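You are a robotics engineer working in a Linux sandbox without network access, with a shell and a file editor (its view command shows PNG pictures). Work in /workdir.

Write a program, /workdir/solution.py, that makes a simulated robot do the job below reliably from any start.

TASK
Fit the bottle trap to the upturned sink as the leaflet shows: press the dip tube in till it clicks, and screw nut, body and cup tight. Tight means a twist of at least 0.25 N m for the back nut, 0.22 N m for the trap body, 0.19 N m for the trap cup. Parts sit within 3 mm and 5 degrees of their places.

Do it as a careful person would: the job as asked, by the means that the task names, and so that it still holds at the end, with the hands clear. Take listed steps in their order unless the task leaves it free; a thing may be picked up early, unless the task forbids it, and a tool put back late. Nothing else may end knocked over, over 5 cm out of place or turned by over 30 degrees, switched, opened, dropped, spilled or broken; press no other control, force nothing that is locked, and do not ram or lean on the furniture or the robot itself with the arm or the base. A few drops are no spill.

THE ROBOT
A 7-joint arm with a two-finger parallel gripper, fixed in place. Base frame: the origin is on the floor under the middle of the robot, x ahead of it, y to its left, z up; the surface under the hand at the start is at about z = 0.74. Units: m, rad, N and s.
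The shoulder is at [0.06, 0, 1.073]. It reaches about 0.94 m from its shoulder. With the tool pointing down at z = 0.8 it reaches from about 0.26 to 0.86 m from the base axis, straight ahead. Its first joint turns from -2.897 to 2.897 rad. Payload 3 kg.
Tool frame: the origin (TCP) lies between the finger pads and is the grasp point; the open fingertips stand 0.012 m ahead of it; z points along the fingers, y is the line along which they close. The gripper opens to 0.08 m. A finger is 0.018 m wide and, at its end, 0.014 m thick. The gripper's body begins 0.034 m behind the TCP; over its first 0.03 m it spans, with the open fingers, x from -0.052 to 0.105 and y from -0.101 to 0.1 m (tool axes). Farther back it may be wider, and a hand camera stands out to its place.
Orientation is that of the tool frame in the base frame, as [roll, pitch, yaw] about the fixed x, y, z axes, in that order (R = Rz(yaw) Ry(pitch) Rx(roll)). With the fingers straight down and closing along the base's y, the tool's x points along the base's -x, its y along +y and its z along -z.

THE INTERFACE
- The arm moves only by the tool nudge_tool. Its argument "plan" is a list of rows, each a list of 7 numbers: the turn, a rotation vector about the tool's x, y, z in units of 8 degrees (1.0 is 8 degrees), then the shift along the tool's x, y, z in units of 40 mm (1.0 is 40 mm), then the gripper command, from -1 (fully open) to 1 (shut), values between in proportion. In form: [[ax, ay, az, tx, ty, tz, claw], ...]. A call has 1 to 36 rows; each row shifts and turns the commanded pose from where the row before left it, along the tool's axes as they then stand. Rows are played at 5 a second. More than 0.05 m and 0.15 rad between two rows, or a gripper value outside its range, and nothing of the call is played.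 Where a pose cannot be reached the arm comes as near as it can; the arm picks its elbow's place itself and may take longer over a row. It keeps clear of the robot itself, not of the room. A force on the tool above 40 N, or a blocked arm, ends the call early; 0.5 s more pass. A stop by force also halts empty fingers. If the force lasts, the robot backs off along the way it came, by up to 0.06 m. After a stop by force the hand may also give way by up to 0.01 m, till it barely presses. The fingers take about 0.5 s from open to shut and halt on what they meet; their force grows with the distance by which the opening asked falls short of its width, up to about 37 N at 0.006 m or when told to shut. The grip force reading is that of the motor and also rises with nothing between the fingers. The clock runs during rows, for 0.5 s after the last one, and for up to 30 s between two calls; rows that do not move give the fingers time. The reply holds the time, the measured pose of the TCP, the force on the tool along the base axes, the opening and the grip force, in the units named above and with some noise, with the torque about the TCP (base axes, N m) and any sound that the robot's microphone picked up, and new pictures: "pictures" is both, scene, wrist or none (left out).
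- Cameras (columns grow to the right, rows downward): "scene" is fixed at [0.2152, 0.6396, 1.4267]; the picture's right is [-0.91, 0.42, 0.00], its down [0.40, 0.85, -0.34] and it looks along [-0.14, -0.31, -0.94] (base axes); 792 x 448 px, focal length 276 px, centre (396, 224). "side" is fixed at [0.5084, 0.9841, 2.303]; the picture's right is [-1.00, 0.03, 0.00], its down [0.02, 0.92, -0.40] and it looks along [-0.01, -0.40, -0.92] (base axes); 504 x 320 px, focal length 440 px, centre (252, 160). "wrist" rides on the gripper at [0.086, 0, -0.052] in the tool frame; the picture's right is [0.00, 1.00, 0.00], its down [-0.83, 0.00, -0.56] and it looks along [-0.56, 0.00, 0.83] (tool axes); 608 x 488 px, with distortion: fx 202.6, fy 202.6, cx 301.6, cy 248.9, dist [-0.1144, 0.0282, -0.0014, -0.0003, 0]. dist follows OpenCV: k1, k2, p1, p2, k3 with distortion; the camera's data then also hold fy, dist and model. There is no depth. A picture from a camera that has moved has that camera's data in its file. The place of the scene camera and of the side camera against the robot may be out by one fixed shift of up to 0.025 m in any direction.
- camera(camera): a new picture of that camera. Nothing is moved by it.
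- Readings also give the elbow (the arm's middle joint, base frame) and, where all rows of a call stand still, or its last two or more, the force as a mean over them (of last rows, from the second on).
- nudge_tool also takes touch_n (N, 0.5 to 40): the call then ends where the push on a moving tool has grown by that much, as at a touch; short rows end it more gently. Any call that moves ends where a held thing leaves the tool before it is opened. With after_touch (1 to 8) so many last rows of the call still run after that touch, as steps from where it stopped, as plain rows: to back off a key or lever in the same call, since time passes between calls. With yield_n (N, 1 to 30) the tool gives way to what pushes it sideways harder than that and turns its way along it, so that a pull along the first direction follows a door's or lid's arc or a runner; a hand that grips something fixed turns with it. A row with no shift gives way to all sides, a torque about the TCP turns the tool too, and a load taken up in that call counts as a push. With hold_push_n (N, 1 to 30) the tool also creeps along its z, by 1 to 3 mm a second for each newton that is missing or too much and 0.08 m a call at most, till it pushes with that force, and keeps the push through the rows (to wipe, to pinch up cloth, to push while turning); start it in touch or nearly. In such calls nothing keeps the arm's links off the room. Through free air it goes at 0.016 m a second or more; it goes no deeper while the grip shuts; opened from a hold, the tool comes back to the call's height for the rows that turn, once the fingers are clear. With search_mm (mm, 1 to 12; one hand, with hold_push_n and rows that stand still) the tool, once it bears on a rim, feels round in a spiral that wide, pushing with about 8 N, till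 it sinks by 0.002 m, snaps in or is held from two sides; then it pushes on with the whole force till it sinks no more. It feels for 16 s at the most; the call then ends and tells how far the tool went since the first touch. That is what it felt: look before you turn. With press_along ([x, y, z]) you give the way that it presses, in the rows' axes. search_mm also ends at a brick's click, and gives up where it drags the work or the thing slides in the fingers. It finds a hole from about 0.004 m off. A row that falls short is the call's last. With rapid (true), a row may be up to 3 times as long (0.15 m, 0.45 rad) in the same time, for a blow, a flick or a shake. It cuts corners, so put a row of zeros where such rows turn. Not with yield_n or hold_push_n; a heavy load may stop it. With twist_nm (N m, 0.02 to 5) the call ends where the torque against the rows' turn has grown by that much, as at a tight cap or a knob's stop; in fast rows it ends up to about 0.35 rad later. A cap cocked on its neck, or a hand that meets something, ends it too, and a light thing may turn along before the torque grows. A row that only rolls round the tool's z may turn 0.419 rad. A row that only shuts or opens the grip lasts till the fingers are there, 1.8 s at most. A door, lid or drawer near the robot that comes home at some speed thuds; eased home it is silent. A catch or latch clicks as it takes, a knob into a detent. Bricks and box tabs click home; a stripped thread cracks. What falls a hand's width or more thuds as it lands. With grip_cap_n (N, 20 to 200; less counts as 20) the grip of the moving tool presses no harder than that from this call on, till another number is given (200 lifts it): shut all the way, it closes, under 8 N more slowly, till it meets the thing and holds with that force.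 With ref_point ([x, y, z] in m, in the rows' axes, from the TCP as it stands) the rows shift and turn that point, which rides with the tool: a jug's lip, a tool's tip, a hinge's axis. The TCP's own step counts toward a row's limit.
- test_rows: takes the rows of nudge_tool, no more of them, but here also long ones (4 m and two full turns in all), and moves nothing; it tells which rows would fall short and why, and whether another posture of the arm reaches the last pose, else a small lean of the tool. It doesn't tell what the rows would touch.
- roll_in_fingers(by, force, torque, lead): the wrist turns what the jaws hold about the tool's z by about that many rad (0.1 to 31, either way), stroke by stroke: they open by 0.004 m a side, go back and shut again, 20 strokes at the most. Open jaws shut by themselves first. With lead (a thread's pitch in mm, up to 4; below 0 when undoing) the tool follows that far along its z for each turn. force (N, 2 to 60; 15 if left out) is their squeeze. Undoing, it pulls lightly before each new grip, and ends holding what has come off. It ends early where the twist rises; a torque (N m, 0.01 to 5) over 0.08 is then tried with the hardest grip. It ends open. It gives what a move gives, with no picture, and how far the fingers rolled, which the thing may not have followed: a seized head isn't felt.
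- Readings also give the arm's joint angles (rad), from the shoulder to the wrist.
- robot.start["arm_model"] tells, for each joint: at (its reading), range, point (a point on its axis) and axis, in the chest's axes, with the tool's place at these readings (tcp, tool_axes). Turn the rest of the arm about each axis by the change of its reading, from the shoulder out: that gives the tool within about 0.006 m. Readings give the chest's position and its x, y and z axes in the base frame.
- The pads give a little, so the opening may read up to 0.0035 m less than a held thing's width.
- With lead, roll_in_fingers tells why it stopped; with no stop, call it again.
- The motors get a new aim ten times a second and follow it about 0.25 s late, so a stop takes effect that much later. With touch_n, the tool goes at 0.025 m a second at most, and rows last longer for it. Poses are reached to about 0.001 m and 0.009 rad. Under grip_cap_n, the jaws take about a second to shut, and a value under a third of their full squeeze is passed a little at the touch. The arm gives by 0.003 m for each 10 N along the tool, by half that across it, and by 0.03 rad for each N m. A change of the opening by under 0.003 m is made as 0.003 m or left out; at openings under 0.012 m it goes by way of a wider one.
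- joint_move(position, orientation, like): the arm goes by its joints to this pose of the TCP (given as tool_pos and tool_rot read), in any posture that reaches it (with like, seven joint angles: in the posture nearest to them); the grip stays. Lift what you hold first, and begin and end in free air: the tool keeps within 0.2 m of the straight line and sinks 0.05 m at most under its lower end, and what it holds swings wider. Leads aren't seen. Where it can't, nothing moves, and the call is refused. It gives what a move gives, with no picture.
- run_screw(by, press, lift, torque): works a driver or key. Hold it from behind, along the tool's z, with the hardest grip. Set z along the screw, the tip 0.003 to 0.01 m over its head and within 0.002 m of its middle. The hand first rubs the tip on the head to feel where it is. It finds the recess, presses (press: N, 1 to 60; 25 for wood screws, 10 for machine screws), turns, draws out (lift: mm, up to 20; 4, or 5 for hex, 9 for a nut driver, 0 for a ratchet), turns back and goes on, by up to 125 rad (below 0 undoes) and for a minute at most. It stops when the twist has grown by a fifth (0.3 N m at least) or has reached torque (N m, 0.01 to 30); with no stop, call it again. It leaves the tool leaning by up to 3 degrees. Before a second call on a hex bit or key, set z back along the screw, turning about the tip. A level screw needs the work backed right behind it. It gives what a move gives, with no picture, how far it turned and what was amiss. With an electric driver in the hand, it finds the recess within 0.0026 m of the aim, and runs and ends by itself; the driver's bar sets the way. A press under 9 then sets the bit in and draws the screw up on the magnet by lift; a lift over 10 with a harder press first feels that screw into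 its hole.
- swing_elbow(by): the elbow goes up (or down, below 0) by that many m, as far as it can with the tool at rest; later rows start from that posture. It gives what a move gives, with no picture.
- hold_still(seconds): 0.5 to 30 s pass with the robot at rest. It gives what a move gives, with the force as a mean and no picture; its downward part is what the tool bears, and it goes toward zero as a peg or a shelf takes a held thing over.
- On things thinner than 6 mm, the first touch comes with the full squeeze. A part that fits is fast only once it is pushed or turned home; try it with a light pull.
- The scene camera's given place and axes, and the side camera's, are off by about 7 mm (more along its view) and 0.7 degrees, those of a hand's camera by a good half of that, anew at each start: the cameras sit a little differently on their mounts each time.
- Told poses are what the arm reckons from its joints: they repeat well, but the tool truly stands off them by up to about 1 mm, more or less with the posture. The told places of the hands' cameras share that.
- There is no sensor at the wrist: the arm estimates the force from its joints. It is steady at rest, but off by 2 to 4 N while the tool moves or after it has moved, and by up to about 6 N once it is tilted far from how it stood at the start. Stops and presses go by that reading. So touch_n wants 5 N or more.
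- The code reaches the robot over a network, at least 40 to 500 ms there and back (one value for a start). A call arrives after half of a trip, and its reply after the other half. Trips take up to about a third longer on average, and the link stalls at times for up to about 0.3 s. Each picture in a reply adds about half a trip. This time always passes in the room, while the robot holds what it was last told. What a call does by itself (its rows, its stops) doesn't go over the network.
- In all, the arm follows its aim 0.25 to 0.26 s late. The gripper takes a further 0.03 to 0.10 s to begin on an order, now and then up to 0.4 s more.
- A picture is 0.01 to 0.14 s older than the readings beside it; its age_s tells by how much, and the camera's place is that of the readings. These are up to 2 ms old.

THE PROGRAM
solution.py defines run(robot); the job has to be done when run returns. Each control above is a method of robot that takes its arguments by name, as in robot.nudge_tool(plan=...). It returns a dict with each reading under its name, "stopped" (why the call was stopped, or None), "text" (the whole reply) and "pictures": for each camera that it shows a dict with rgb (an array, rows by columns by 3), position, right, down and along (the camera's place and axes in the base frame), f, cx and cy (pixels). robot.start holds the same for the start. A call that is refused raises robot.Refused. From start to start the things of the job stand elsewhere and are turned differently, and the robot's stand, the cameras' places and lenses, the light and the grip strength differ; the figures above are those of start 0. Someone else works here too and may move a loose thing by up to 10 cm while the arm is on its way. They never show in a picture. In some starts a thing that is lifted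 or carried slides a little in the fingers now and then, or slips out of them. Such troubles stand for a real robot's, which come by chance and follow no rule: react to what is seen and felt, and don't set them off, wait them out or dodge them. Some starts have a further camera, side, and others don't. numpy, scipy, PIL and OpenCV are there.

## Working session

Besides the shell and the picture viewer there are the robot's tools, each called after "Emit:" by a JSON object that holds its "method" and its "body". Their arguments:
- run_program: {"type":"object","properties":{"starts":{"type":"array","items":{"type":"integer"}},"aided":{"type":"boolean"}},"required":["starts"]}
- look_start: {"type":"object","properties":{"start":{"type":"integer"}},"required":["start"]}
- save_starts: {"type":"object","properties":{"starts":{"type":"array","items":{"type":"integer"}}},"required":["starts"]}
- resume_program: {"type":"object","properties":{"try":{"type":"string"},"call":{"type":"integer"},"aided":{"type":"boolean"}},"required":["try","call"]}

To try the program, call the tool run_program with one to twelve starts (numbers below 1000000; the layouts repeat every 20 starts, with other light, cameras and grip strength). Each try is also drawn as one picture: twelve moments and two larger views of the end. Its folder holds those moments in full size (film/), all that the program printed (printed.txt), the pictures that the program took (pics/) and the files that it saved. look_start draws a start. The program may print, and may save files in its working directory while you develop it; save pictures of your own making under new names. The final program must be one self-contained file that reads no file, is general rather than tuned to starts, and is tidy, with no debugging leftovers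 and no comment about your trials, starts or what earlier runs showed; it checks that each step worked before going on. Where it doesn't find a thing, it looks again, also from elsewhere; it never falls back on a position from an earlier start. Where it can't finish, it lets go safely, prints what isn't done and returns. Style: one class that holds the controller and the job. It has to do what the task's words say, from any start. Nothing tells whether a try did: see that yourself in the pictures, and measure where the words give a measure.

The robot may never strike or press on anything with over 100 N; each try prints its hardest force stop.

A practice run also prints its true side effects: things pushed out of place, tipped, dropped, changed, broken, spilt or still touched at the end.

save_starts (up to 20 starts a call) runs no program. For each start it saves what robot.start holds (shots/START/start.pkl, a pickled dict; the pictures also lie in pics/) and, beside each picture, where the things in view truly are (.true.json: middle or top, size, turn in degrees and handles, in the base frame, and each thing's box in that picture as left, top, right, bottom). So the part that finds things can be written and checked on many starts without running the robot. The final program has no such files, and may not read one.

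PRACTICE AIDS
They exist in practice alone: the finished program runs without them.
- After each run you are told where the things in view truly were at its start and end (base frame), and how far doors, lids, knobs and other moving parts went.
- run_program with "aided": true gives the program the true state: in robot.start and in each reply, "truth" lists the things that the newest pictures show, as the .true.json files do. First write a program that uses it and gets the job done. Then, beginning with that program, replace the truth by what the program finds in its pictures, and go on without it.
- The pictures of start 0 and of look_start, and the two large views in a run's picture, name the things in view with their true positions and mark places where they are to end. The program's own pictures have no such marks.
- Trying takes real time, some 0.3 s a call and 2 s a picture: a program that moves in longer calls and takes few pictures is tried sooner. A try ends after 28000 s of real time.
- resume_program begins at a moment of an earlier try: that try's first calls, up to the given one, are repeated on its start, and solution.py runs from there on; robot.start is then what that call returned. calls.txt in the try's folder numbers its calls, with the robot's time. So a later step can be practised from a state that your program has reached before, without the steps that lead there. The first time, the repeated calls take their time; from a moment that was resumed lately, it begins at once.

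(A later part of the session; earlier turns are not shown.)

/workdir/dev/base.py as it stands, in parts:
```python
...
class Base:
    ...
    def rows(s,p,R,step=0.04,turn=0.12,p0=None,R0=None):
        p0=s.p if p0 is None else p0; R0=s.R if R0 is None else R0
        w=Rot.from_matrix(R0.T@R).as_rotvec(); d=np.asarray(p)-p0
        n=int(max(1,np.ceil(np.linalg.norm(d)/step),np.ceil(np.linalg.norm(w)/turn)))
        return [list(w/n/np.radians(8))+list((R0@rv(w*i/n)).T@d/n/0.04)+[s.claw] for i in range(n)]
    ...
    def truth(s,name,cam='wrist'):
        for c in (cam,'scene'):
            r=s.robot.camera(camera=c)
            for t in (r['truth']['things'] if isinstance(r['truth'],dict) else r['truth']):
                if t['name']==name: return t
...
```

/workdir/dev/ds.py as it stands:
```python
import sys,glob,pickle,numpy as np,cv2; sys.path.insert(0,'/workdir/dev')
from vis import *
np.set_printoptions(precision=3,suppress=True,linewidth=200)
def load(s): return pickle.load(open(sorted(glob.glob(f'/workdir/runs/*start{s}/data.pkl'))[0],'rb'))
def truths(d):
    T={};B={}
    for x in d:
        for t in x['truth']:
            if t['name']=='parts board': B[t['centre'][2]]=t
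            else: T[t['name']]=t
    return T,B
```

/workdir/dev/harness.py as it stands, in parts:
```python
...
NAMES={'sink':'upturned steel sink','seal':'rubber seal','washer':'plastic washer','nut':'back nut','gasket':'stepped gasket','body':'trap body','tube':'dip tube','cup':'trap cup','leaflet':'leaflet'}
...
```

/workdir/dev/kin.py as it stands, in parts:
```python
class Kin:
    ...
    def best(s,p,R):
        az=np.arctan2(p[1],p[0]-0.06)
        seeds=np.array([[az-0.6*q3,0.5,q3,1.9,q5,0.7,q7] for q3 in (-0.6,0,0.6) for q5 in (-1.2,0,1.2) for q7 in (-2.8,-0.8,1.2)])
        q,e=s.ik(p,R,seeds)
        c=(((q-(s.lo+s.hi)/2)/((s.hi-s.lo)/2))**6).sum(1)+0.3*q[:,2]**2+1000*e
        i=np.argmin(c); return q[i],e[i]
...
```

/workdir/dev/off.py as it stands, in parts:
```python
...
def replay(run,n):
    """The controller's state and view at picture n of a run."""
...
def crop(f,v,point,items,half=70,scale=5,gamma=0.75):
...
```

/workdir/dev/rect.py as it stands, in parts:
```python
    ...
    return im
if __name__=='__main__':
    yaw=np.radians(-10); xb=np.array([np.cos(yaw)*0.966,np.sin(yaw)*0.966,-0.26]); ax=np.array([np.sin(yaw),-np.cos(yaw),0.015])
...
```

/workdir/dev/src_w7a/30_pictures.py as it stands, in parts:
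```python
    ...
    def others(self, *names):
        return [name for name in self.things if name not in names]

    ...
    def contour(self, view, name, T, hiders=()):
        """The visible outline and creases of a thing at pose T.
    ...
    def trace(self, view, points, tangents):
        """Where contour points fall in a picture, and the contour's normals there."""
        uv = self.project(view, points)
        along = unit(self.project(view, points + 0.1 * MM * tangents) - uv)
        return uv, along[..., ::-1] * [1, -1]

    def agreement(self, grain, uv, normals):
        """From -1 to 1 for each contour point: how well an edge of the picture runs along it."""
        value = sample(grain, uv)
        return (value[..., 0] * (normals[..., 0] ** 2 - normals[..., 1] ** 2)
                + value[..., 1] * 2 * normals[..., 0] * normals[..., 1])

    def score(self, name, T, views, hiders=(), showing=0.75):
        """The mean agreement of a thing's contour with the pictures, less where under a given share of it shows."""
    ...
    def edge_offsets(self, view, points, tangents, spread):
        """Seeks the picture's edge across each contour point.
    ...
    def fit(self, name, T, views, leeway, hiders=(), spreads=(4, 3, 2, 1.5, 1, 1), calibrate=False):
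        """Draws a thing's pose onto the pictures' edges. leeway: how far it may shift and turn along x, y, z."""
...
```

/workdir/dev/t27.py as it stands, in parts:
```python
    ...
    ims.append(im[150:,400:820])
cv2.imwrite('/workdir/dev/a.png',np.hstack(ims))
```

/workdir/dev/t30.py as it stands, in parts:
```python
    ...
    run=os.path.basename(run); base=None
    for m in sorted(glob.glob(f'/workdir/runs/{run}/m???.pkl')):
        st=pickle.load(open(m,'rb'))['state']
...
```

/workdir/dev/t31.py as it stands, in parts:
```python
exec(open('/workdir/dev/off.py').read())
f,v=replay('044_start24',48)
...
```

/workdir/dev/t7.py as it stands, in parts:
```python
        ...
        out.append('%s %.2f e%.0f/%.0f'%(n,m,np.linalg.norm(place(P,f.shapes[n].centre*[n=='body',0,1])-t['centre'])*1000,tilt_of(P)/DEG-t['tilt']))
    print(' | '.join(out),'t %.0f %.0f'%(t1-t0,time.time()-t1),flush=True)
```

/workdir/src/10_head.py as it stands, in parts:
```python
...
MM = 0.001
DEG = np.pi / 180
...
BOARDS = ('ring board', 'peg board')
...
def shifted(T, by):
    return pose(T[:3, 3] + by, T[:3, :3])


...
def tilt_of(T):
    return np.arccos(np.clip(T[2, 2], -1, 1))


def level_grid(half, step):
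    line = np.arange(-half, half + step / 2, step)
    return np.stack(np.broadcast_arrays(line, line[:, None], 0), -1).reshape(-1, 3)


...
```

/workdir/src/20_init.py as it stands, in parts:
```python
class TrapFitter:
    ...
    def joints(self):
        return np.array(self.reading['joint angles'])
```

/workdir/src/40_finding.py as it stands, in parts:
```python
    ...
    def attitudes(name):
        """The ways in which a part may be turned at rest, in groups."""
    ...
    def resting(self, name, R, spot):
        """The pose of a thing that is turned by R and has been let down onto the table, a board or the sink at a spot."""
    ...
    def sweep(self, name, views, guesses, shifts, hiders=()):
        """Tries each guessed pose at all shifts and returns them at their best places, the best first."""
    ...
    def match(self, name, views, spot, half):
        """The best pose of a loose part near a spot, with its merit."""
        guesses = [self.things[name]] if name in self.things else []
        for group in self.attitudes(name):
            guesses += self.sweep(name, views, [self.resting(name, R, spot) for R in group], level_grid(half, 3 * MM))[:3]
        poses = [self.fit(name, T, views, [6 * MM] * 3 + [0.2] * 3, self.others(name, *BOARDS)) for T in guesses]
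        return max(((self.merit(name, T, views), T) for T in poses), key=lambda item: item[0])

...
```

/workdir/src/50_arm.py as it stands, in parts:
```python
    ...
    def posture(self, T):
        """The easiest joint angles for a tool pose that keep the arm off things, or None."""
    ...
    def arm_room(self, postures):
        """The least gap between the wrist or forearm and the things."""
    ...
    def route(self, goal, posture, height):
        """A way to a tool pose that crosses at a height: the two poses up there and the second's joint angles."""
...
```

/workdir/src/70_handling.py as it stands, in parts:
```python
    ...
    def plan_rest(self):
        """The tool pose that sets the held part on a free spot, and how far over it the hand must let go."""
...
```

```bash
cd /workdir; L() { grep -vE 'match|track_stack|> |plan_grasp.*None|let_go|< locate|< fetch' runs/$1/log.txt | awk -F'[][ ]' -v a=$2 -v b=$3 '$2>=a && $2<=b' | cut -c1-210; }; echo 34; L 046_start34 58 68; echo 38; L 046_start38 220 229; echo 35; L 046_start35 36 50;  L 046_start35 172 182
```

```text
34
[58 132s]        . nudge 1 {'pictures': 'wrist'} p [401.9 104.8 893.2] e [-0.3 -0.1  0.3] F [ 0.8 -1.8  0.4] tz 0.06 op 80.0 j7 0.90  
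[59 136s]        . joint 0  p [406.6  85.7 892.6] e [ 0.3  0.2 -0.3] F [0.2 0.6 0.8] tz 0.02 op 80.0 j7 -0.87  
[60 137s]        . nudge 1 {'pictures': 'wrist'} p [406.6  85.4 892.5] e [ 0.3 -0.1 -0.4] F [0.  0.8 0.5] tz 0.01 op 80.0 j7 -0.87  
[60 137s]      < confirm_loose = True gasket at [416.1  99.5 757.5] tilt 180.0 err [-0.9 -0.5  0.5] true tilt 180 (7s)
[60 137s]    < plan_grasp gasket = plan(cost 2.0 slant 140 h -7 op 56 skew 0)  (13s)
[61 147s]      . nudge 1  p [406.6  85.4 892.5] e [ 0.3 -0.1 -0.4] F [-0.1  0.7  0.7] tz 0.02 op 56.0 j7 -0.87  
[62 150s]      . joint 0  p [440.9  99.1 827.5] e [-0.3  0.1  0.1] F [-1.7  0.   1.1] tz 0.23 op 56.0 j7 0.12  
[63 151s]      . nudge 2  p [441.5  99.4 797.6] e [0.3 0.4 0.2] F [-0.8 -2.2  2.8] tz 0.09 op 56.0 j7 0.12  
[64 152s]      . nudge 1 {'pictures': 'wrist'} p [441.1  99.3 797.8] e [-0.1  0.3  0.4] F [-0.5 -2.6  2.6] tz 0.06 op 56.0 j7 0.12  
[65 155s]      . nudge 11 {'touch_n': 8} p [420.9 100.5 772.9] e [-0.1  0.6  0. ] F [-1.  -1.7  1.6] tz 0.09 op 56.0 j7 0.11  
[66 157s]      . nudge 4 {'touch_n': 8} p [418.5 100.4 769.9] e [0.  0.4 0.1] F [-0.9 -2.1  2. ] tz 0.09 op 56.0 j7 0.11  
[67 158s]      . nudge 1  p [419.2 100.5 771.4] e [0. 0. 0.] F [ 1.1 -0.5  4. ] tz 0.05 op 16.6 j7 0.11 stopped in row 1: the force on the tool passed its limit at 40 N (the readings are from after the stop); t
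[67 158s]    < pick = RAISED RuntimeError('stopped in row 1: the force on the tool passed its limit at 40 N (the readings are from after the stop); the commanded pose is now the measured one')  (11s)
[68 160s]    . nudge 1  p [419.1 100.3 771.4] e [-0.1 -0.2  0. ] F [-0.2 -1.1  1.8] tz 0.08 op 30.6 j7 0.11  
38
[220 494s]        . nudge 1 {'pictures': 'wrist'} p [297.4 199.3 876.3] e [ 0.2 -0.2  0.5] F [-0.3  0.3  0.2] tz -0.12 op 14.1 j7 -1.15  
[221 502s]        . joint 0  p [317.2 158.8 876.1] e [-0.   0.7  0.3] F [-0.2 -0.3  0. ] tz -0.11 op 14.1 j7 1.33  
[222 503s]        . nudge 1 {'pictures': 'wrist'} p [317.4 158.5 875.6] e [ 0.2  0.4 -0.2] F [-0.3 -0.3  0.2] tz -0.10 op 14.1 j7 1.33  
[222 503s]      < confirm_loose = True gasket at [331.  190.7 745.5] tilt 0.0 err [0.  0.7 0.5] true tilt 0 (11s)
[222 503s]    < plan_grasp gasket = plan(cost 1.4 slant 10 h 17 op 56 skew 0)  (5s)
[223 510s]      . nudge 1  p [317.4 158.5 875.6] e [ 0.2  0.4 -0.2] F [-0.3 -0.3  0.2] tz -0.10 op 55.9 j7 1.33  
[224 514s]      . joint 0  p [333.3 196.5 792.7] e [-0.3  0.1 -0.1] F [0.3 0.8 1. ] tz -0.06 op 55.9 j7 -0.27  
[225 515s]      . nudge 1 {'pictures': 'wrist'} p [333.5 196.7 792.8] e [-0.1  0.3 -0. ] F [0.3 0.9 1. ] tz -0.06 op 55.9 j7 -0.27  
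[226 518s]      . nudge 11 {'touch_n': 8} p [330.8 191.8 761.5] e [-0.2  0.6  0.1] F [-0.8  0.7  0. ] tz -0.02 op 55.9 j7 -0.20  
[227 520s]      . nudge 5 {'touch_n': 8} p [330.5 191.  757.4] e [-0.2  0.4 -0. ] F [-0.4  0.2 -0.4] tz -0.05 op 55.9 j7 -0.19  
[228 521s]      . nudge 1  p [330.6 190.7 758.4] e [0. 0. 0.] F [-0.4  0.1  4.6] tz -0.01 op 19.2 j7 -0.19 stopped in row 1: the force on the tool passed its limit at 40 N (the readings are from after the stop)
[228 521s]    < pick = RAISED RuntimeError('stopped in row 1: the force on the tool passed its limit at 40 N (the readings are from after the stop); the commanded pose is now the measured one')  (9s)
[229 522s]    . nudge 1  p [330.5 190.8 757. ] e [-0.1  0.1 -1.4] F [-0.4  0.6  0.1] tz 0.02 op 33.3 j7 -0.19  
35
[36 80s]      . nudge 1 {'pictures': 'wrist'} p [ 535.4 -260.5  812.8] e [ 0.4  0.1 -0. ] F [-0.1  0.4 -0.9] tz -0.01 op 61.9 j7 -0.99  
[37 83s]      . nudge 11 {'touch_n': 8} p [ 539.4 -276.2  785. ] e [-0.3 -0.1 -0.3] F [-0.5  0.8 -0.7] tz -0.02 op 61.9 j7 -0.93  
[38 84s]      . nudge 4 {'touch_n': 8} p [ 540.  -278.4  782.2] e [-0.4 -0.4  0.3] F [-0.2  0.9 -1.3] tz -0.04 op 61.9 j7 -0.92  
[39 86s]      . nudge 1  p [ 540.  -278.3  782.3] e [-0.4 -0.3  0.4] F [-0.3  0.7 -1. ] tz -0.03 op 44.8 j7 -0.92  
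[40 88s]      . nudge 6  p [ 539.7 -278.3  821.9] e [-0.7 -0.3  0.1] F [ 0.7  0.4 -3.2] tz -0.22 op 44.8 j7 -1.08  
[41 89s]      . nudge 1 {'pictures': 'wrist'} p [ 539.9 -278.1  821.7] e [-0.5 -0.1 -0.1] F [ 0.7  0.4 -3. ] tz -0.21 op 44.8 j7 -1.07  
[41 89s]      < check_load view = None body at [ 543.7 -331.4  817.6] tilt 88.9 err [ 0.7 -0.4  0.6] true tilt 89 load [84.5 -0.1 53.3] axis [-84.8   0.1 -53. ] (2s)
[41 89s]    < pick = None  (14s)
[41 89s]      < plan_rest = [[ 546.9 -299.4  851.8],0]  (0s)
[42 92s]      . nudge 8  p [ 540.4 -277.9 1061.5] e [ 0.5  0.1 -0.2] F [ 0.7  0.6 -3. ] tz -0.26 op 44.8 j7 -1.86  
[42 92s]      REFUSED joint_move it found no way there; nothing moved
[43 92s]      . joint 0  p [ 540.4 -277.9 1061.5] e [ 0.5  0.1 -0.2] F [ 0.7  0.6 -3. ] tz -0.26 op 44.8 j7 -1.86  
[44 95s]      . joint 0  p [ 626.9 -243.1 1033.4] e [-0.5 -0.3  0.1] F [ 0.9  2.3 -2.6] tz -0.26 op 44.8 j7 -1.28  
[45 97s]      . joint 0  p [ 547.2 -299.3 1061.8] e [0.3 0.1 0.1] F [ 0.9  1.6 -2.7] tz -0.33 op 44.8 j7 -0.64  
[46 100s]      . nudge 8  p [ 546.1 -300.3  912.5] e [0. 0. 0.] F [-0.8  2.4 -1.6] tz -0.21 op 44.8 j7 0.56 the forearm leant on something, up to 45 N | hardest press of base, trunk or arm so far: 44 N | stoppe
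[46 100s]    < put_down = RAISED RuntimeError('stopped in row 8: the force on the tool passed its limit at 40 N (the readings are from after the stop); the commanded pose is now the measured one')  (15s)
[46 100s]      < plan_rest = [[ 546.9 -299.4  851.8],0]  (0s)
[47 102s]      . nudge 5  p [ 547.4 -299.2 1061.9] e [1.3 1.1 0.1] F [ 1.5  0.9 -2. ] tz -0.33 op 44.8 j7 0.25 the forearm leant on something, up to 40 N | hardest press of base, trunk or arm so far: 44 N 
[48 105s]      . joint 0  p [ 547.  -299.3  911.9] e [0.1 0.1 0.1] F [-1.3  1.1 -2.2] tz -0.01 op 44.8 j7 -0.70 hardest press of base, trunk or arm so far: 44 N 
[49 106s]      . nudge 2  p [ 547.  -299.5  881.9] e [ 0.1 -0.1  0. ] F [ 0.2  1.2 -2.4] tz -0.20 op 44.8 j7 -0.78 hardest press of base, trunk or arm so far: 44 N 
[50 107s]      . nudge 1 {'pictures': 'wrist'} p [ 547.  -299.5  881.8] e [ 0.1 -0.1 -0.1] F [ 0.2  1.2 -2.5] tz -0.20 op 44.8 j7 -0.78  
[50 107s]      < check_load view = None body at [ 559.9 -295.1  830. ] tilt 0.2 err [-1.1 -0.1 -0. ] true tilt 0 load [84.4 -0.4 53.3] axis [-84.8   0.7 -53. ] (1s)
[172 396s]      . nudge 1 {'pictures': 'wrist'} p [ 719.9 -250.7  798.2] e [ 0.  -0.   0.2] F [-0.4 -1.2 -1.5] tz -0.06 op 62.3 j7 0.74  
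[173 399s]      . nudge 11 {'touch_n': 8} p [ 715.9 -233.4  771.4] e [0.  0.2 0.1] F [ 0.1 -0.8 -0.6] tz 0.19 op 62.3 j7 0.73 hardest press of base, trunk or arm so far: 44 N 
[174 400s]      . nudge 4 {'touch_n': 8} p [ 715.7 -231.9  767.9] e [ 0.3 -0.4 -0. ] F [ 0.6 -0.6  0.1] tz 0.16 op 62.3 j7 0.73 hardest press of base, trunk or arm so far: 44 N 
[175 402s]      . nudge 1  p [ 715.7 -231.9  767.8] e [ 0.3 -0.4 -0.1] F [ 0.8 -1.   0.1] tz 0.15 op 44.8 j7 0.73 hardest press of base, trunk or arm so far: 44 N 
[176 404s]      . nudge 6  p [ 715.7 -231.3  808.3] e [0.3 0.2 0.4] F [ 0.5 -1.5 -2.1] tz 0.02 op 44.5 j7 0.74 hardest press of base, trunk or arm so far: 44 N 
[177 405s]      . nudge 1 {'pictures': 'wrist'} p [ 715.7 -231.4  808.1] e [0.3 0.1 0.2] F [ 0.5 -1.6 -2. ] tz 0.02 op 44.5 j7 0.74  
[177 405s]      < check_load view = None body at [ 717.3 -178.6  808.6] tilt 91.3 err [ 1.3 -0.6  5.6] true tilt 87 load [83.8  0.4 53. ] axis [-84.8  -0.8 -53. ] (2s)
[177 405s]    < pick = None  (16s)
[177 405s]      < plan_rest = [[ 548.4 -301.6  851.2],0]  (0s)
[178 410s]      . nudge 15  p [ 615.1 -198.6 1227.4] e [-0.7  0.5 -0.7] F [ 0.1 -1.2 -1.1] tz 0.11 op 44.1 j7 0.94 hardest press of base, trunk or arm so far: 44 N 
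[179 415s]      . joint 0  p [ 548.5 -302.  1228. ] e [ 0.1 -0.4 -0.1] F [ 1.5  0.4 -2.9] tz -0.28 op 44.1 j7 -0.08 hardest press of base, trunk or arm so far: 44 N 
[180 418s]      . nudge 14  p [ 549.7 -301.3  912.2] e [0. 0. 0.] F [ 0.4  1.7 -2.3] tz -0.17 op 44.1 j7 0.51 the forearm leant on something, up to 58 N | hardest press of base, trunk or arm so far: 44 N | stop
[180 418s]    < put_down = RAISED RuntimeError('stopped in row 14: the force on the tool passed its limit at 40 N (the readings are from after the stop); the commanded pose is now the measured one')  (16s)
[180 418s]      < plan_rest = [[ 548.4 -301.6  851.2],0]  (0s)
[181 420s]      . nudge 5  p [ 550.2 -300.7 1061.9] e [0.5 0.6 0.7] F [ 1.   1.7 -2.7] tz -0.39 op 44.1 j7 0.20 hardest press of base, trunk or arm so far: 44 N 
[182 424s]      . joint 0  p [ 548.  -301.8  910.7] e [-0.4 -0.2 -0.5] F [ 1.6  0.7 -3.1] tz -0.19 op 44.1 j7 -0.71 hardest press of base, trunk or arm so far: 44 N 
```

```bash
cd /workdir; cat > dev/t32.py <<'E'
exec(open('/workdir/dev/off.py').read())
def at(run,call):
    for m in sorted(glob.glob(f'/workdir/runs/{run}/m???.pkl')):
        if pickle.load(open(m,'rb'))['call']>=call: return int(m[-7:-4])
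if __name__=='__main__':
  f,v=replay('046_start35',at('046_start35',41)); f.aim=f.tool
  print('now',f.joints, f.arm_room(f.joints[None]))
  goal,drop=f.plan_rest(); goal=shifted(goal,0.03*Z); q=f.posture(goal); print(goal[:3,3],goal[:3,2],q,f.arm_room(q[None]))
  for h in np.arange(0.82,1.2,0.03):
    r=f.route(goal,q,h); print('%.2f'%h, r and (r[2][0],r[2][-1]))
  for c in (50,57,61):
    g,_=replay('046_start35',at('046_start35',c)); print(c,g.joints,g.arm_room(g.joints[None]))
  print(f.joint_low,f.joint_high)
E
python dev/t32.py; grep -h 'leant\|blocked' runs/04[0-6]*/log.txt | cut -c1-260
```

```text
now [-0.41  0.43 -0.15  2.25 -1.41  0.29 -1.07] 0.01961687917694735
[ 0.55 -0.3   0.88] [ 0.45 -0.72 -0.53] [ 0.96  1.39 -1.21  2.21  2.48  0.25 -0.95] 0.00369278977272465
0.82 None
0.85 None
0.88 None
0.91 None
0.94 None
0.97 None
1.00 None
1.03 None
1.06 (array([-0.5 , -0.1 ,  0.03,  2.33, -0.67,  0.62, -1.86]), array([ 1.06,  0.75, -1.42,  2.28,  1.84, -0.05, -0.86]))
1.09 (array([-0.5 , -0.14,  0.04,  2.3 , -0.61,  0.68, -1.92]), array([ 1.17,  0.6 , -1.53,  2.44,  1.04, -0.15, -0.19]))
1.12 (array([-0.49, -0.17,  0.04,  2.26, -0.57,  0.74, -1.98]), array([ 1.25,  0.66, -1.67,  2.45,  0.93, -0.04, -0.09]))
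1.15 (array([-0.49, -0.2 ,  0.04,  2.22, -0.53,  0.81, -2.03]), array([ 1.3 ,  0.73, -1.77,  2.42,  0.93,  0.06, -0.09]))
1.18 (array([-0.48, -0.22,  0.04,  2.16, -0.5 ,  0.88, -2.07]), array([ 1.32,  0.79, -1.84,  2.39,  0.93,  0.17, -0.1 ]))
50 [ 1.01  1.5  -1.23  2.24  2.4   0.33 -0.78] -0.005731591265555933
57 [-0.28  0.24 -0.28  2.18  0.21  0.67 -0.93] 0.24264637119273563
61 [-0.46  0.24 -0.05  2.18 -0.09  0.65  0.75] 0.24235454702413756
[-2.86 -1.73 -2.86  0.1  -2.86 -0.58 -3.65] [2.86 1.73 2.86 3.04 2.86 3.12 2.08]
[411 801s]        . nudge 2  p [546.3 420.4 813.7] e [0. 0. 0.] F [1.6 1.5 0.5] tz 0.08 op 42.1 j7 -2.43 the forearm leant on something, up to 38 N | hardest press of base, trunk or arm so far: 37 N | stopped in row 2: the arm was blocked (forearm on something
[411 801s]      < pick = RAISED RuntimeError('stopped in row 2: the arm was blocked (forearm on something outside); the commanded pose is now the measured one')  (6s)
[411 801s]    < fetch = RAISED RuntimeError('stopped in row 2: the arm was blocked (forearm on something outside); the commanded pose is now the measured one')  (23s)
[412 802s]      . nudge 1  p [546.6 421.1 814.1] e [0.3 0.7 0.4] F [2.1 1.7 0.9] tz 0.11 op 55.9 j7 -2.43 the forearm leant on something, up to 13 N | hardest press of base, trunk or arm so far: 37 N 
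[413 804s]      . nudge 6  p [545.  420.5 852.1] e [-1.3  0.1 -1.6] F [2.4 0.5 1.3] tz -0.02 op 55.9 j7 -2.45 the forearm leant on something, up to 7 N | hardest press of base, trunk or arm so far: 37 N 
[420 820s]        . nudge 2  p [542.2 417.4 808.6] e [0. 0. 0.] F [1.8 0.4 1.7] tz 0.15 op 42.1 j7 -2.42 the forearm leant on something, up to 15 N | hardest press of base, trunk or arm so far: 37 N | stopped in row 2: the arm was blocked; the commanded pose i
[420 820s]      < pick = RAISED RuntimeError('stopped in row 2: the arm was blocked; the commanded pose is now the measured one')  (5s)
[420 820s]    < fetch = RAISED RuntimeError('stopped in row 2: the arm was blocked; the commanded pose is now the measured one')  (11s)
[421 821s]      . nudge 1  p [542.3 417.5 808.8] e [0.1 0.1 0.2] F [1.8 0.4 1.7] tz 0.15 op 55.9 j7 -2.41 the forearm leant on something, up to 8 N | hardest press of base, trunk or arm so far: 37 N 
[422 823s]      . nudge 6  p [542.5 418.4 848.9] e [0.3 1.  0.3] F [2.  0.5 1.6] tz 0.23 op 55.9 j7 -2.44 the forearm leant on something, up to 8 N | hardest press of base, trunk or arm so far: 37 N 
[429 839s]        . nudge 2  p [540.8 417.9 810.2] e [0. 0. 0.] F [1.6 1.4 2.1] tz 0.22 op 42.1 j7 -2.44 the forearm leant on something, up to 11 N | hardest press of base, trunk or arm so far: 37 N | stopped in row 2: the arm was blocked; the commanded pose i
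[429 839s]      < pick = RAISED RuntimeError('stopped in row 2: the arm was blocked; the commanded pose is now the measured one')  (5s)
[429 839s]    < fetch = RAISED RuntimeError('stopped in row 2: the arm was blocked; the commanded pose is now the measured one')  (11s)
[438 858s]        . nudge 2  p [541.4 417.8 810.5] e [0. 0. 0.] F [ 1.5  2.3 -0.1] tz 0.21 op 42.1 j7 -2.44 the forearm leant on something, up to 15 N | hardest press of base, trunk or arm so far: 37 N | stopped in row 2: the arm was blocked; the commanded pos
[438 858s]      < pick = RAISED RuntimeError('stopped in row 2: the arm was blocked; the commanded pose is now the measured one')  (5s)
[438 858s]    < fetch = RAISED RuntimeError('stopped in row 2: the arm was blocked; the commanded pose is now the measured one')  (11s)
[447 877s]        . nudge 2  p [540.1 418.2 809.2] e [0. 0. 0.] F [0.9 2.8 3. ] tz 0.13 op 42.1 j7 -2.42 the forearm leant on something, up to 12 N | hardest press of base, trunk or arm so far: 37 N | stopped in row 2: the arm was blocked; the commanded pose i
[447 877s]      < pick = RAISED RuntimeError('stopped in row 2: the arm was blocked; the commanded pose is now the measured one')  (5s)
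[447 877s]    < fetch = RAISED RuntimeError('stopped in row 2: the arm was blocked; the commanded pose is now the measured one')  (11s)
[456 896s]        . nudge 2  p [541.3 418.5 808.5] e [0. 0. 0.] F [1.8 0.9 0.4] tz 0.16 op 42.1 j7 -2.42 the forearm leant on something, up to 14 N | hardest press of base, trunk or arm so far: 37 N | stopped in row 2: the arm was blocked; the commanded pose i
[456 896s]      < pick = RAISED RuntimeError('stopped in row 2: the arm was blocked; the commanded pose is now the measured one')  (5s)
[456 896s]    < fetch = RAISED RuntimeError('stopped in row 2: the arm was blocked; the commanded pose is now the measured one')  (11s)
[465 916s]        . nudge 2  p [540.4 417.  807.6] e [0. 0. 0.] F [2.2 1.6 0.3] tz 0.03 op 42.1 j7 -2.43 the forearm leant on something, up to 43 N | hardest press of base, trunk or arm so far: 37 N | stopped in row 2: the arm was blocked; the commanded pose i
[465 916s]      < pick = RAISED RuntimeError('stopped in row 2: the arm was blocked; the commanded pose is now the measured one')  (4s)
[465 916s]    < fetch = RAISED RuntimeError('stopped in row 2: the arm was blocked; the commanded pose is now the measured one')  (10s)
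[332 747s]        . nudge 1  p [547.8 282.3 799.9] e [0. 0. 0.] F [ 1.6  0.2 -0.5] tz 0.04 op 23.2 j7 -0.84 the forearm leant on something, up to 10 N | stopped in row 1: the arm was blocked; the commanded pose is now the measured one 
[332 747s]      < put_down = RAISED RuntimeError('stopped in row 1: the arm was blocked; the commanded pose is now the measured one')  (10s)
[332 747s]    < fetch = RAISED RuntimeError('stopped in row 1: the arm was blocked; the commanded pose is now the measured one')  (40s)
[338 755s]        . nudge 7 {'touch_n': 7} p [553.  280.3 783.3] e [0. 0. 0.] F [0.3 0.4 0.9] tz 0.08 op 23.2 j7 -0.81 the forearm leant on something, up to 33 N 
[339 758s]        . nudge 10 {'touch_n': 6} p [555.6 280.8 778.8] e [0. 0. 0.] F [ 0.4 -0.3 -0.5] tz 0.10 op 23.2 j7 -0.81 the forearm leant on something, up to 43 N | hardest press of base, trunk or arm so far: 41 N | stopped in row 10: the arm was blocked (f
[339 758s]      < put_down = RAISED RuntimeError('stopped in row 10: the arm was blocked (forearm on something outside); the commanded pose is now the measured one')  (19s)
[340 759s]      . nudge 1  p [555.5 280.8 778.8] e [-0.1  0.   0. ] F [ 0.4 -0.5 -0.5] tz 0.10 op 37.2 j7 -0.81 the forearm leant on something, up to 5 N | hardest press of base, trunk or arm so far: 41 N 
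[341 761s]      . nudge 6  p [555.5 281.9 818.8] e [-0.1  1.1 -0. ] F [-0.8 -0.6  0. ] tz -0.02 op 37.2 j7 -0.85 the forearm leant on something, up to 6 N | hardest press of base, trunk or arm so far: 41 N 
[46 100s]      . nudge 8  p [ 546.1 -300.3  912.5] e [0. 0. 0.] F [-0.8  2.4 -1.6] tz -0.21 op 44.8 j7 0.56 the forearm leant on something, up to 45 N | hardest press of base, trunk or arm so far: 44 N | stopped in row 8: the force on the tool passed its limit
[47 102s]      . nudge 5  p [ 547.4 -299.2 1061.9] e [1.3 1.1 0.1] F [ 1.5  0.9 -2. ] tz -0.33 op 44.8 j7 0.25 the forearm leant on something, up to 40 N | hardest press of base, trunk or arm so far: 44 N 
[52 110s]      . nudge 7 {'touch_n': 7} p [ 547.4 -299.8  871.7] e [0. 0. 0.] F [ 0.5  1.4 -2.1] tz -0.29 op 44.8 j7 -0.76 the wrist leant on something, up to 43 N | hardest press of base, trunk or arm so far: 44 N | stopped in row 5: the arm was blocked (hand
[52 110s]    < put_down = RAISED RuntimeError('stopped in row 5: the arm was blocked (hand on something outside); the commanded pose is now the measured one')  (17s)
[53 111s]    . nudge 1  p [ 547.5 -299.9  872. ] e [ 0.1 -0.1  0.3] F [ 0.6  1.4 -1.3] tz -0.29 op 58.5 j7 -0.76 the wrist leant on something, up to 12 N | hardest press of base, trunk or arm so far: 44 N 
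[54 113s]    . nudge 6  p [ 547.7 -300.   911.5] e [ 0.3 -0.2 -0.2] F [ 0.5  0.  -1.7] tz -0.24 op 58.5 j7 -0.76 the wrist leant on something, up to 9 N | hardest press of base, trunk or arm so far: 44 N 
[180 418s]      . nudge 14  p [ 549.7 -301.3  912.2] e [0. 0. 0.] F [ 0.4  1.7 -2.3] tz -0.17 op 44.1 j7 0.51 the forearm leant on something, up to 58 N | hardest press of base, trunk or arm so far: 44 N | stopped in row 14: the force on the tool passed its li
[552 1273s]        . nudge 6  p [ -3.3 444.2 960.6] e [0. 0. 0.] F [-1.3  0.9 -1.1] tz -0.04 op 80.0 j7 -1.33 out of reach, approached as far as the arm can: row 1 (row 1: the arm would meet the robot's body; short by 0.027 m and 0.07 rad) | stopped in row 1: 
[552 1273s]      < confirm_loose = RAISED RuntimeError("stopped in row 1: the arm was blocked (arm near the robot's body); the commanded pose is now the measured one") unknown (10s)
[552 1273s]    < locate = RAISED RuntimeError("stopped in row 1: the arm was blocked (arm near the robot's body); the commanded pose is now the measured one")  (42s)
[552 1273s]  < fetch = RAISED RuntimeError("stopped in row 1: the arm was blocked (arm near the robot's body); the commanded pose is now the measured one")  (42s)
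```

```bash
cd /workdir; cat > dev/t33.py <<'E'
exec(open('/workdir/dev/t32.py').read().split("if __name__")[0])
ims=[]
for run,call,name in (('046_start32',137,'nut'),('046_start33',124,'nut'),('046_start37',371,'nut'),('046_start32',460,'gasket'),('046_start32',64,'nut'),('046_start32',513,'gasket')):
    n=at(run,call)
    for k in (n-2,n-1,n):
        f,v=replay(run,k); t=v.truth[NAMES[name]]
        ims.append(crop(f,v,np.array(t['centre']),[],half=70 if k>n-2 else 35,scale=2 if k>n-2 else 4)[:280,:280]); cv2.putText(ims[-1],f'{run[-2:]} {k} {t.get("tilt")}',(3,14),0,0.5,(0,255,255),1)
cv2.imwrite('/workdir/dev/a.png',np.vstack([np.hstack(ims[i:i+6]) for i in (0,6,12)]))
E
python dev/t33.py
```

```text
(no output)
```

View /workdir/dev/a.png

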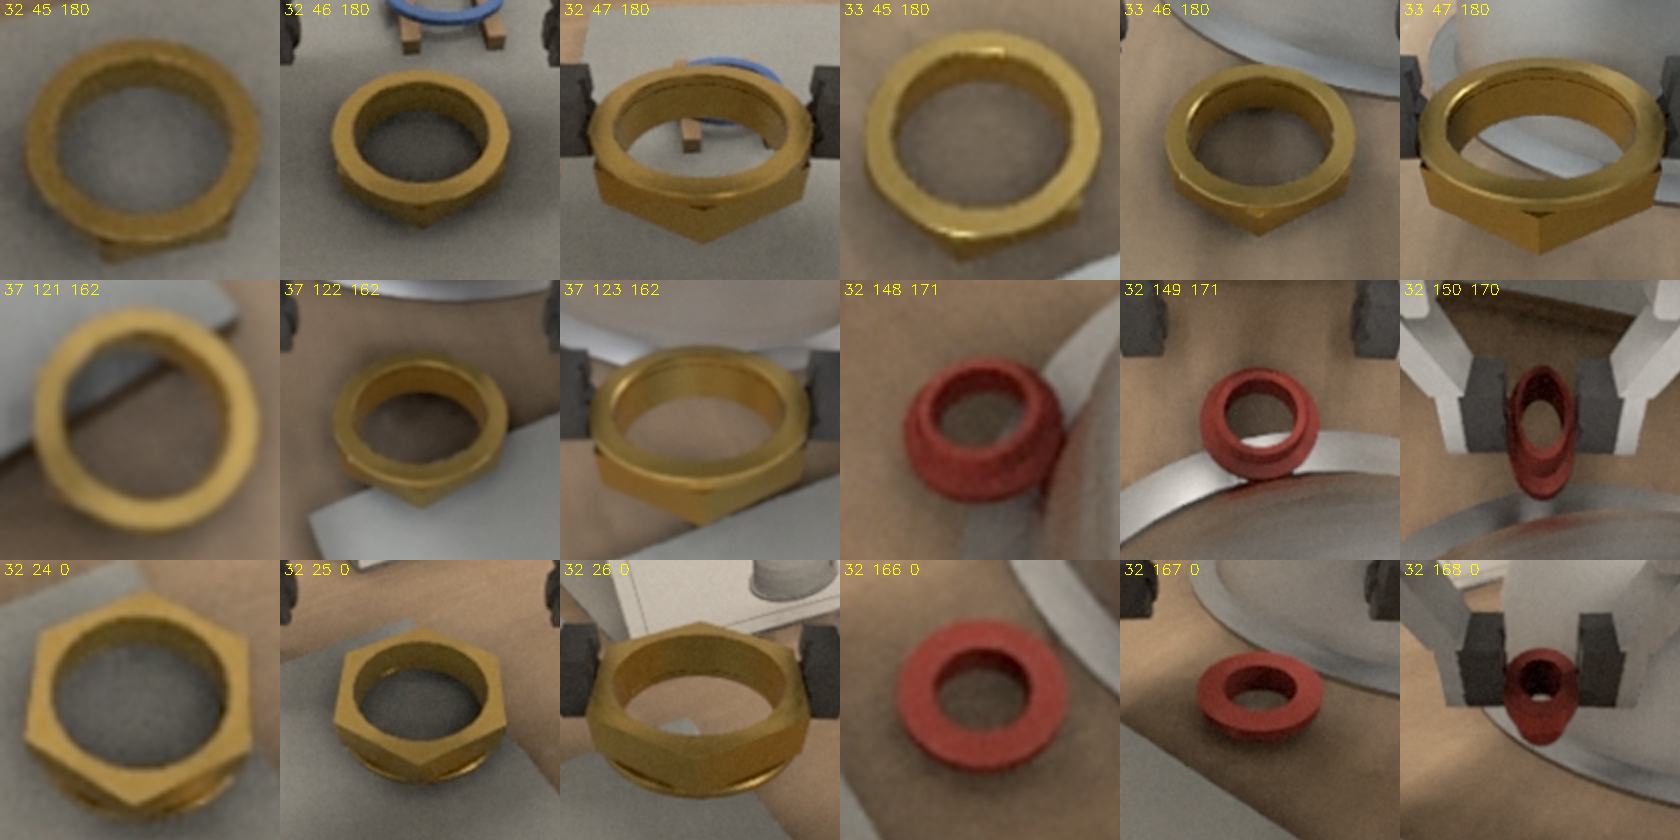

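```bash
cd /workdir; cat > dev/t34.py <<'E'
exec(open('/workdir/dev/t32.py').read().split("if __name__")[0])
import re,os
# dataset: view pairs of confirm_loose=True for nut and gasket
data=[]
for log in sorted(glob.glob('/workdir/runs/04[1-9]*/log.txt')):
    run=log.split('/')[3]
    calls={int(m[-7:-4]):pickle.load(open(m,'rb'))['call'] for m in sorted(glob.glob(f'/workdir/runs/{run}/m???.pkl'))}
    for l in open(log):
        m=re.match(r'\[(\d+) .*confirm_loose = True (nut|gasket) ',l)
        if not m: continue
        c,name=int(m.group(1)),m.group(2); n=max(k for k,x in calls.items() if x<=c)
        f,v=replay(run,n); _,u=replay(run,n-1); t=v.truth.get(NAMES[name]) or u.truth.get(NAMES[name])
        if t: data.append((run,n,name,t['tilt'],np.array(t['centre'])))
pickle.dump(data,open('/workdir/dev/flipdata.pkl','wb')); print(len(data),sum(d[3]>140 for d in data))
E
python dev/t34.py; cat > dev/t35.py <<'E'
exec(open('/workdir/dev/t32.py').read().split("if __name__")[0])
data=pickle.load(open('/workdir/dev/flipdata.pkl','rb')); out=[]
for run,n,name,tilt,c in data:
    if 40<tilt<140: continue
    f,v=replay(run,n); _,u=replay(run,n-1); views=[u,v]; f.things.pop(name,None); best=[]
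    for group in f.attitudes(name)[:2]:
        gs=f.sweep(name,views,[f.resting(name,R,c) for R in group],level_grid(9*MM,3*MM))[:3]
        ps=[f.fit(name,T,views,[6*MM]*3+[0.2]*3,f.others(name,*BOARDS)) for T in gs]
        best.append(max(((f.score(name,T,views,f.others(name)),T) for T in ps),key=lambda x:x[0]))
    out.append((run,n,name,tilt,c,best))
    print(run,n,name,tilt,'up %.2f down %.2f'%(best[0][0],best[1][0]),'%.0f %.0f'%(tilt_of(best[0][1])/DEG,tilt_of(best[1][1])/DEG),'WRONG' if (best[0][0]>best[1][0])!=(tilt<90) else '')
pickle.dump(out,open('/workdir/dev/flipfits.pkl','wb'))
E
python dev/t35.py | sort -k3,3 -k4,4n | awk '{printf "%s | ", $0; if (NR%2==0) print ""}'
```

```text
62 10
041_start0 47 gasket 0 up 0.95 down 0.79 1 168  | 041_start2 47 gasket 0 up 0.96 down 0.76 2 168  | 
042_start21 41 gasket 0 up 0.95 down 0.75 1 166  | 042_start23 40 gasket 0 up 0.94 down 0.68 2 166  | 
042_start25 41 gasket 0 up 0.96 down 0.77 2 164  | 042_start25 48 gasket 0 up 0.96 down 0.76 2 165  | 
042_start26 41 gasket 0 up 0.95 down 0.77 2 167  | 044_start27 41 gasket 0 up 0.93 down 0.69 1 166  | 
044_start28 41 gasket 0 up 0.96 down 0.77 2 167  | 044_start29 40 gasket 0 up 0.95 down 0.75 1 165  | 
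044_start30 40 gasket 0 up 0.95 down 0.74 2 165  | 044_start31 41 gasket 0 up 0.96 down 0.79 2 165  | 
046_start32 140 gasket 0 up 0.95 down 0.75 2 165  | 046_start32 166 gasket 0 up 0.94 down 0.75 2 164  | 
046_start34 16 gasket 0 up 0.96 down 0.77 2 165  | 046_start34 34 gasket 0 up 0.95 down 0.79 2 162  | 
046_start37 134 gasket 0 up 0.95 down 0.83 1 166  | 046_start37 141 gasket 0 up 0.96 down 0.82 1 165  | 
046_start37 149 gasket 0 up 0.95 down 0.80 2 170  | 046_start37 202 gasket 0 up 0.95 down 0.82 1 165  | 
046_start38 133 gasket 0 up 0.95 down 0.77 2 164  | 046_start38 50 gasket 0 up 0.96 down 0.80 2 165  | 
046_start38 58 gasket 0 up 0.96 down 0.77 2 164  | 046_start38 82 gasket 0 up 0.93 down 0.74 1 167  | 
046_start34 44 gasket 12 up 0.96 down 0.73 12 163  | 046_start34 54 gasket 12 up 0.96 down 0.70 12 162  | 
046_start32 156 gasket 14 up 0.96 down 0.71 16 156  | 046_start32 148 gasket 171 up 0.79 down 0.84 6 171  | 
046_start34 26 gasket 180 up 0.90 down 0.90 15 179 WRONG | 046_start34 29 gasket 180 up 0.90 down 0.89 14 179 WRONG | 
046_start38 68 gasket 180 up 0.92 down 0.90 14 179 WRONG | 041_start2 32 nut 0 up 0.78 down 0.75 1 179  | 
042_start25 32 nut 0 up 0.79 down 0.75 1 178  | 042_start26 32 nut 0 up 0.79 down 0.75 1 179  | 
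044_start29 32 nut 0 up 0.78 down 0.73 1 179  | 045_start24 53 nut 0 up 0.74 down 0.69 1 179  | 
046_start32 16 nut 0 up 0.76 down 0.72 0 180  | 046_start32 24 nut 0 up 0.78 down 0.74 1 179  | 
046_start32 32 nut 0 up 0.77 down 0.73 1 180  | 046_start33 20 nut 0 up 0.81 down 0.78 1 179  | 
046_start33 28 nut 0 up 0.78 down 0.75 1 178  | 046_start37 103 nut 0 up 0.82 down 0.80 2 179  | 
046_start37 129 nut 0 up 0.82 down 0.79 1 179  | 046_start33 38 nut 14 up 0.76 down 0.73 14 166  | 
046_start37 111 nut 16 up 0.81 down 0.78 16 163  | 041_start2 39 nut 17 up 0.76 down 0.78 17 162 WRONG | 
044_start27 32 nut 18 up 0.79 down 0.73 18 162  | 041_start0 32 nut 19 up 0.83 down 0.78 19 160  | 
044_start24 35 nut 20 up 0.75 down 0.66 20 160  | 044_start31 32 nut 20 up 0.82 down 0.77 19 160  | 
041_start2 35 nut 21 up 0.77 down 0.77 21 159 WRONG | 042_start21 32 nut 21 up 0.79 down 0.71 21 159  | 
044_start30 32 nut 21 up 0.77 down 0.74 20 159  | 042_start23 32 nut 23 up 0.69 down 0.63 22 157  | 
044_start28 32 nut 25 up 0.80 down 0.75 25 155  | 046_start37 121 nut 162 up 0.81 down 0.85 18 162  | 
045_start24 44 nut 180 up 0.70 down 0.78 2 179  | 046_start32 40 nut 180 up 0.74 down 0.82 2 179  | 
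046_start32 45 nut 180 up 0.75 down 0.82 2 179  | 046_start33 45 nut 180 up 0.75 down 0.82 2 179  | 
046_start33 49 nut 180 up 0.75 down 0.82 2 179  | 
```

```bash
cd /workdir; cat > dev/t36.py <<'E'
exec(open('/workdir/dev/t32.py').read().split("if __name__")[0])
fits=pickle.load(open('/workdir/dev/flipfits.pkl','rb')); rows=[]
def stats(f,name,T,views):
    off,w,o,ag=[],[],[],[]
    for v in views:
        p,t,outl,_=f.contour(v,name,T,f.others(name))
        _,a,b=f.edge_offsets(v,p,t,1.5); off.append(a); w.append(b); o.append(outl); ag.append(f.agreement(v.grain,*f.trace(v,p,t)))
    off,w,o,ag=map(np.concatenate,(off,w,o,ag))
    return [ag.mean(),(w*np.exp(-0.5*(off/0.35)**2)).mean(),(w*np.exp(-0.5*(off/0.6)**2)).mean(),(w*np.exp(-0.5*(off/0.6)**2))[o].mean(),(np.maximum(ag,0)**3).mean(),(np.maximum(ag,0)**3*np.exp(-0.5*(off/0.6)**2)).mean(),(np.maximum(ag,0)**3*np.exp(-0.5*(off/0.4)**2)).mean()]
for run,n,name,tilt,c,best in fits:
    f,v=replay(run,n); _,u=replay(run,n-1); f.things.pop(name,None)
    s=[stats(f,name,T,[u,v]) for _,T in best]; rows.append((name,tilt>90,np.log(np.array(s[0])/s[1]),run,n))
for name in ('nut','gasket'):
    for down in (False,True):
        d=np.array([r[2] for r in rows if r[0]==name and r[1]==down]); print(name,down,len(d),'\n min',d.min(0),'\n med',np.median(d,0),'\n max',d.max(0))
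print([r[2:] for r in rows if r[0]=='nut' and not r[1] and r[2][5]<0.08])
E
python dev/t36.py
```

```text
nut False 24 
 min [-0.03  0.17  0.13  0.12  0.03  0.16  0.18] 
 med [0.05 0.29 0.23 0.24 0.13 0.31 0.31] 
 max [0.13 0.39 0.29 0.31 0.22 0.37 0.4 ]
nut True 6 
 min [-0.11 -0.65 -0.51 -0.51 -0.27 -0.62 -0.71] 
 med [-0.08 -0.42 -0.4  -0.39 -0.23 -0.51 -0.52] 
 max [-0.05 -0.32 -0.36 -0.3  -0.15 -0.46 -0.43]
gasket False 27 
 min [0.14 0.88 0.77 0.48 0.3  0.83 0.9 ] 
 med [0.22 1.05 0.88 0.59 0.38 0.95 1.07] 
 max [0.32 1.31 1.05 0.8  0.51 1.11 1.31]
gasket True 4 
 min [-0.06 -0.7  -0.53 -0.59 -0.15 -0.6  -0.73] 
 med [ 0.   -0.67 -0.47 -0.42 -0.03 -0.52 -0.67] 
 max [ 0.03 -0.54 -0.39 -0.36  0.01 -0.43 -0.55]
[]
```

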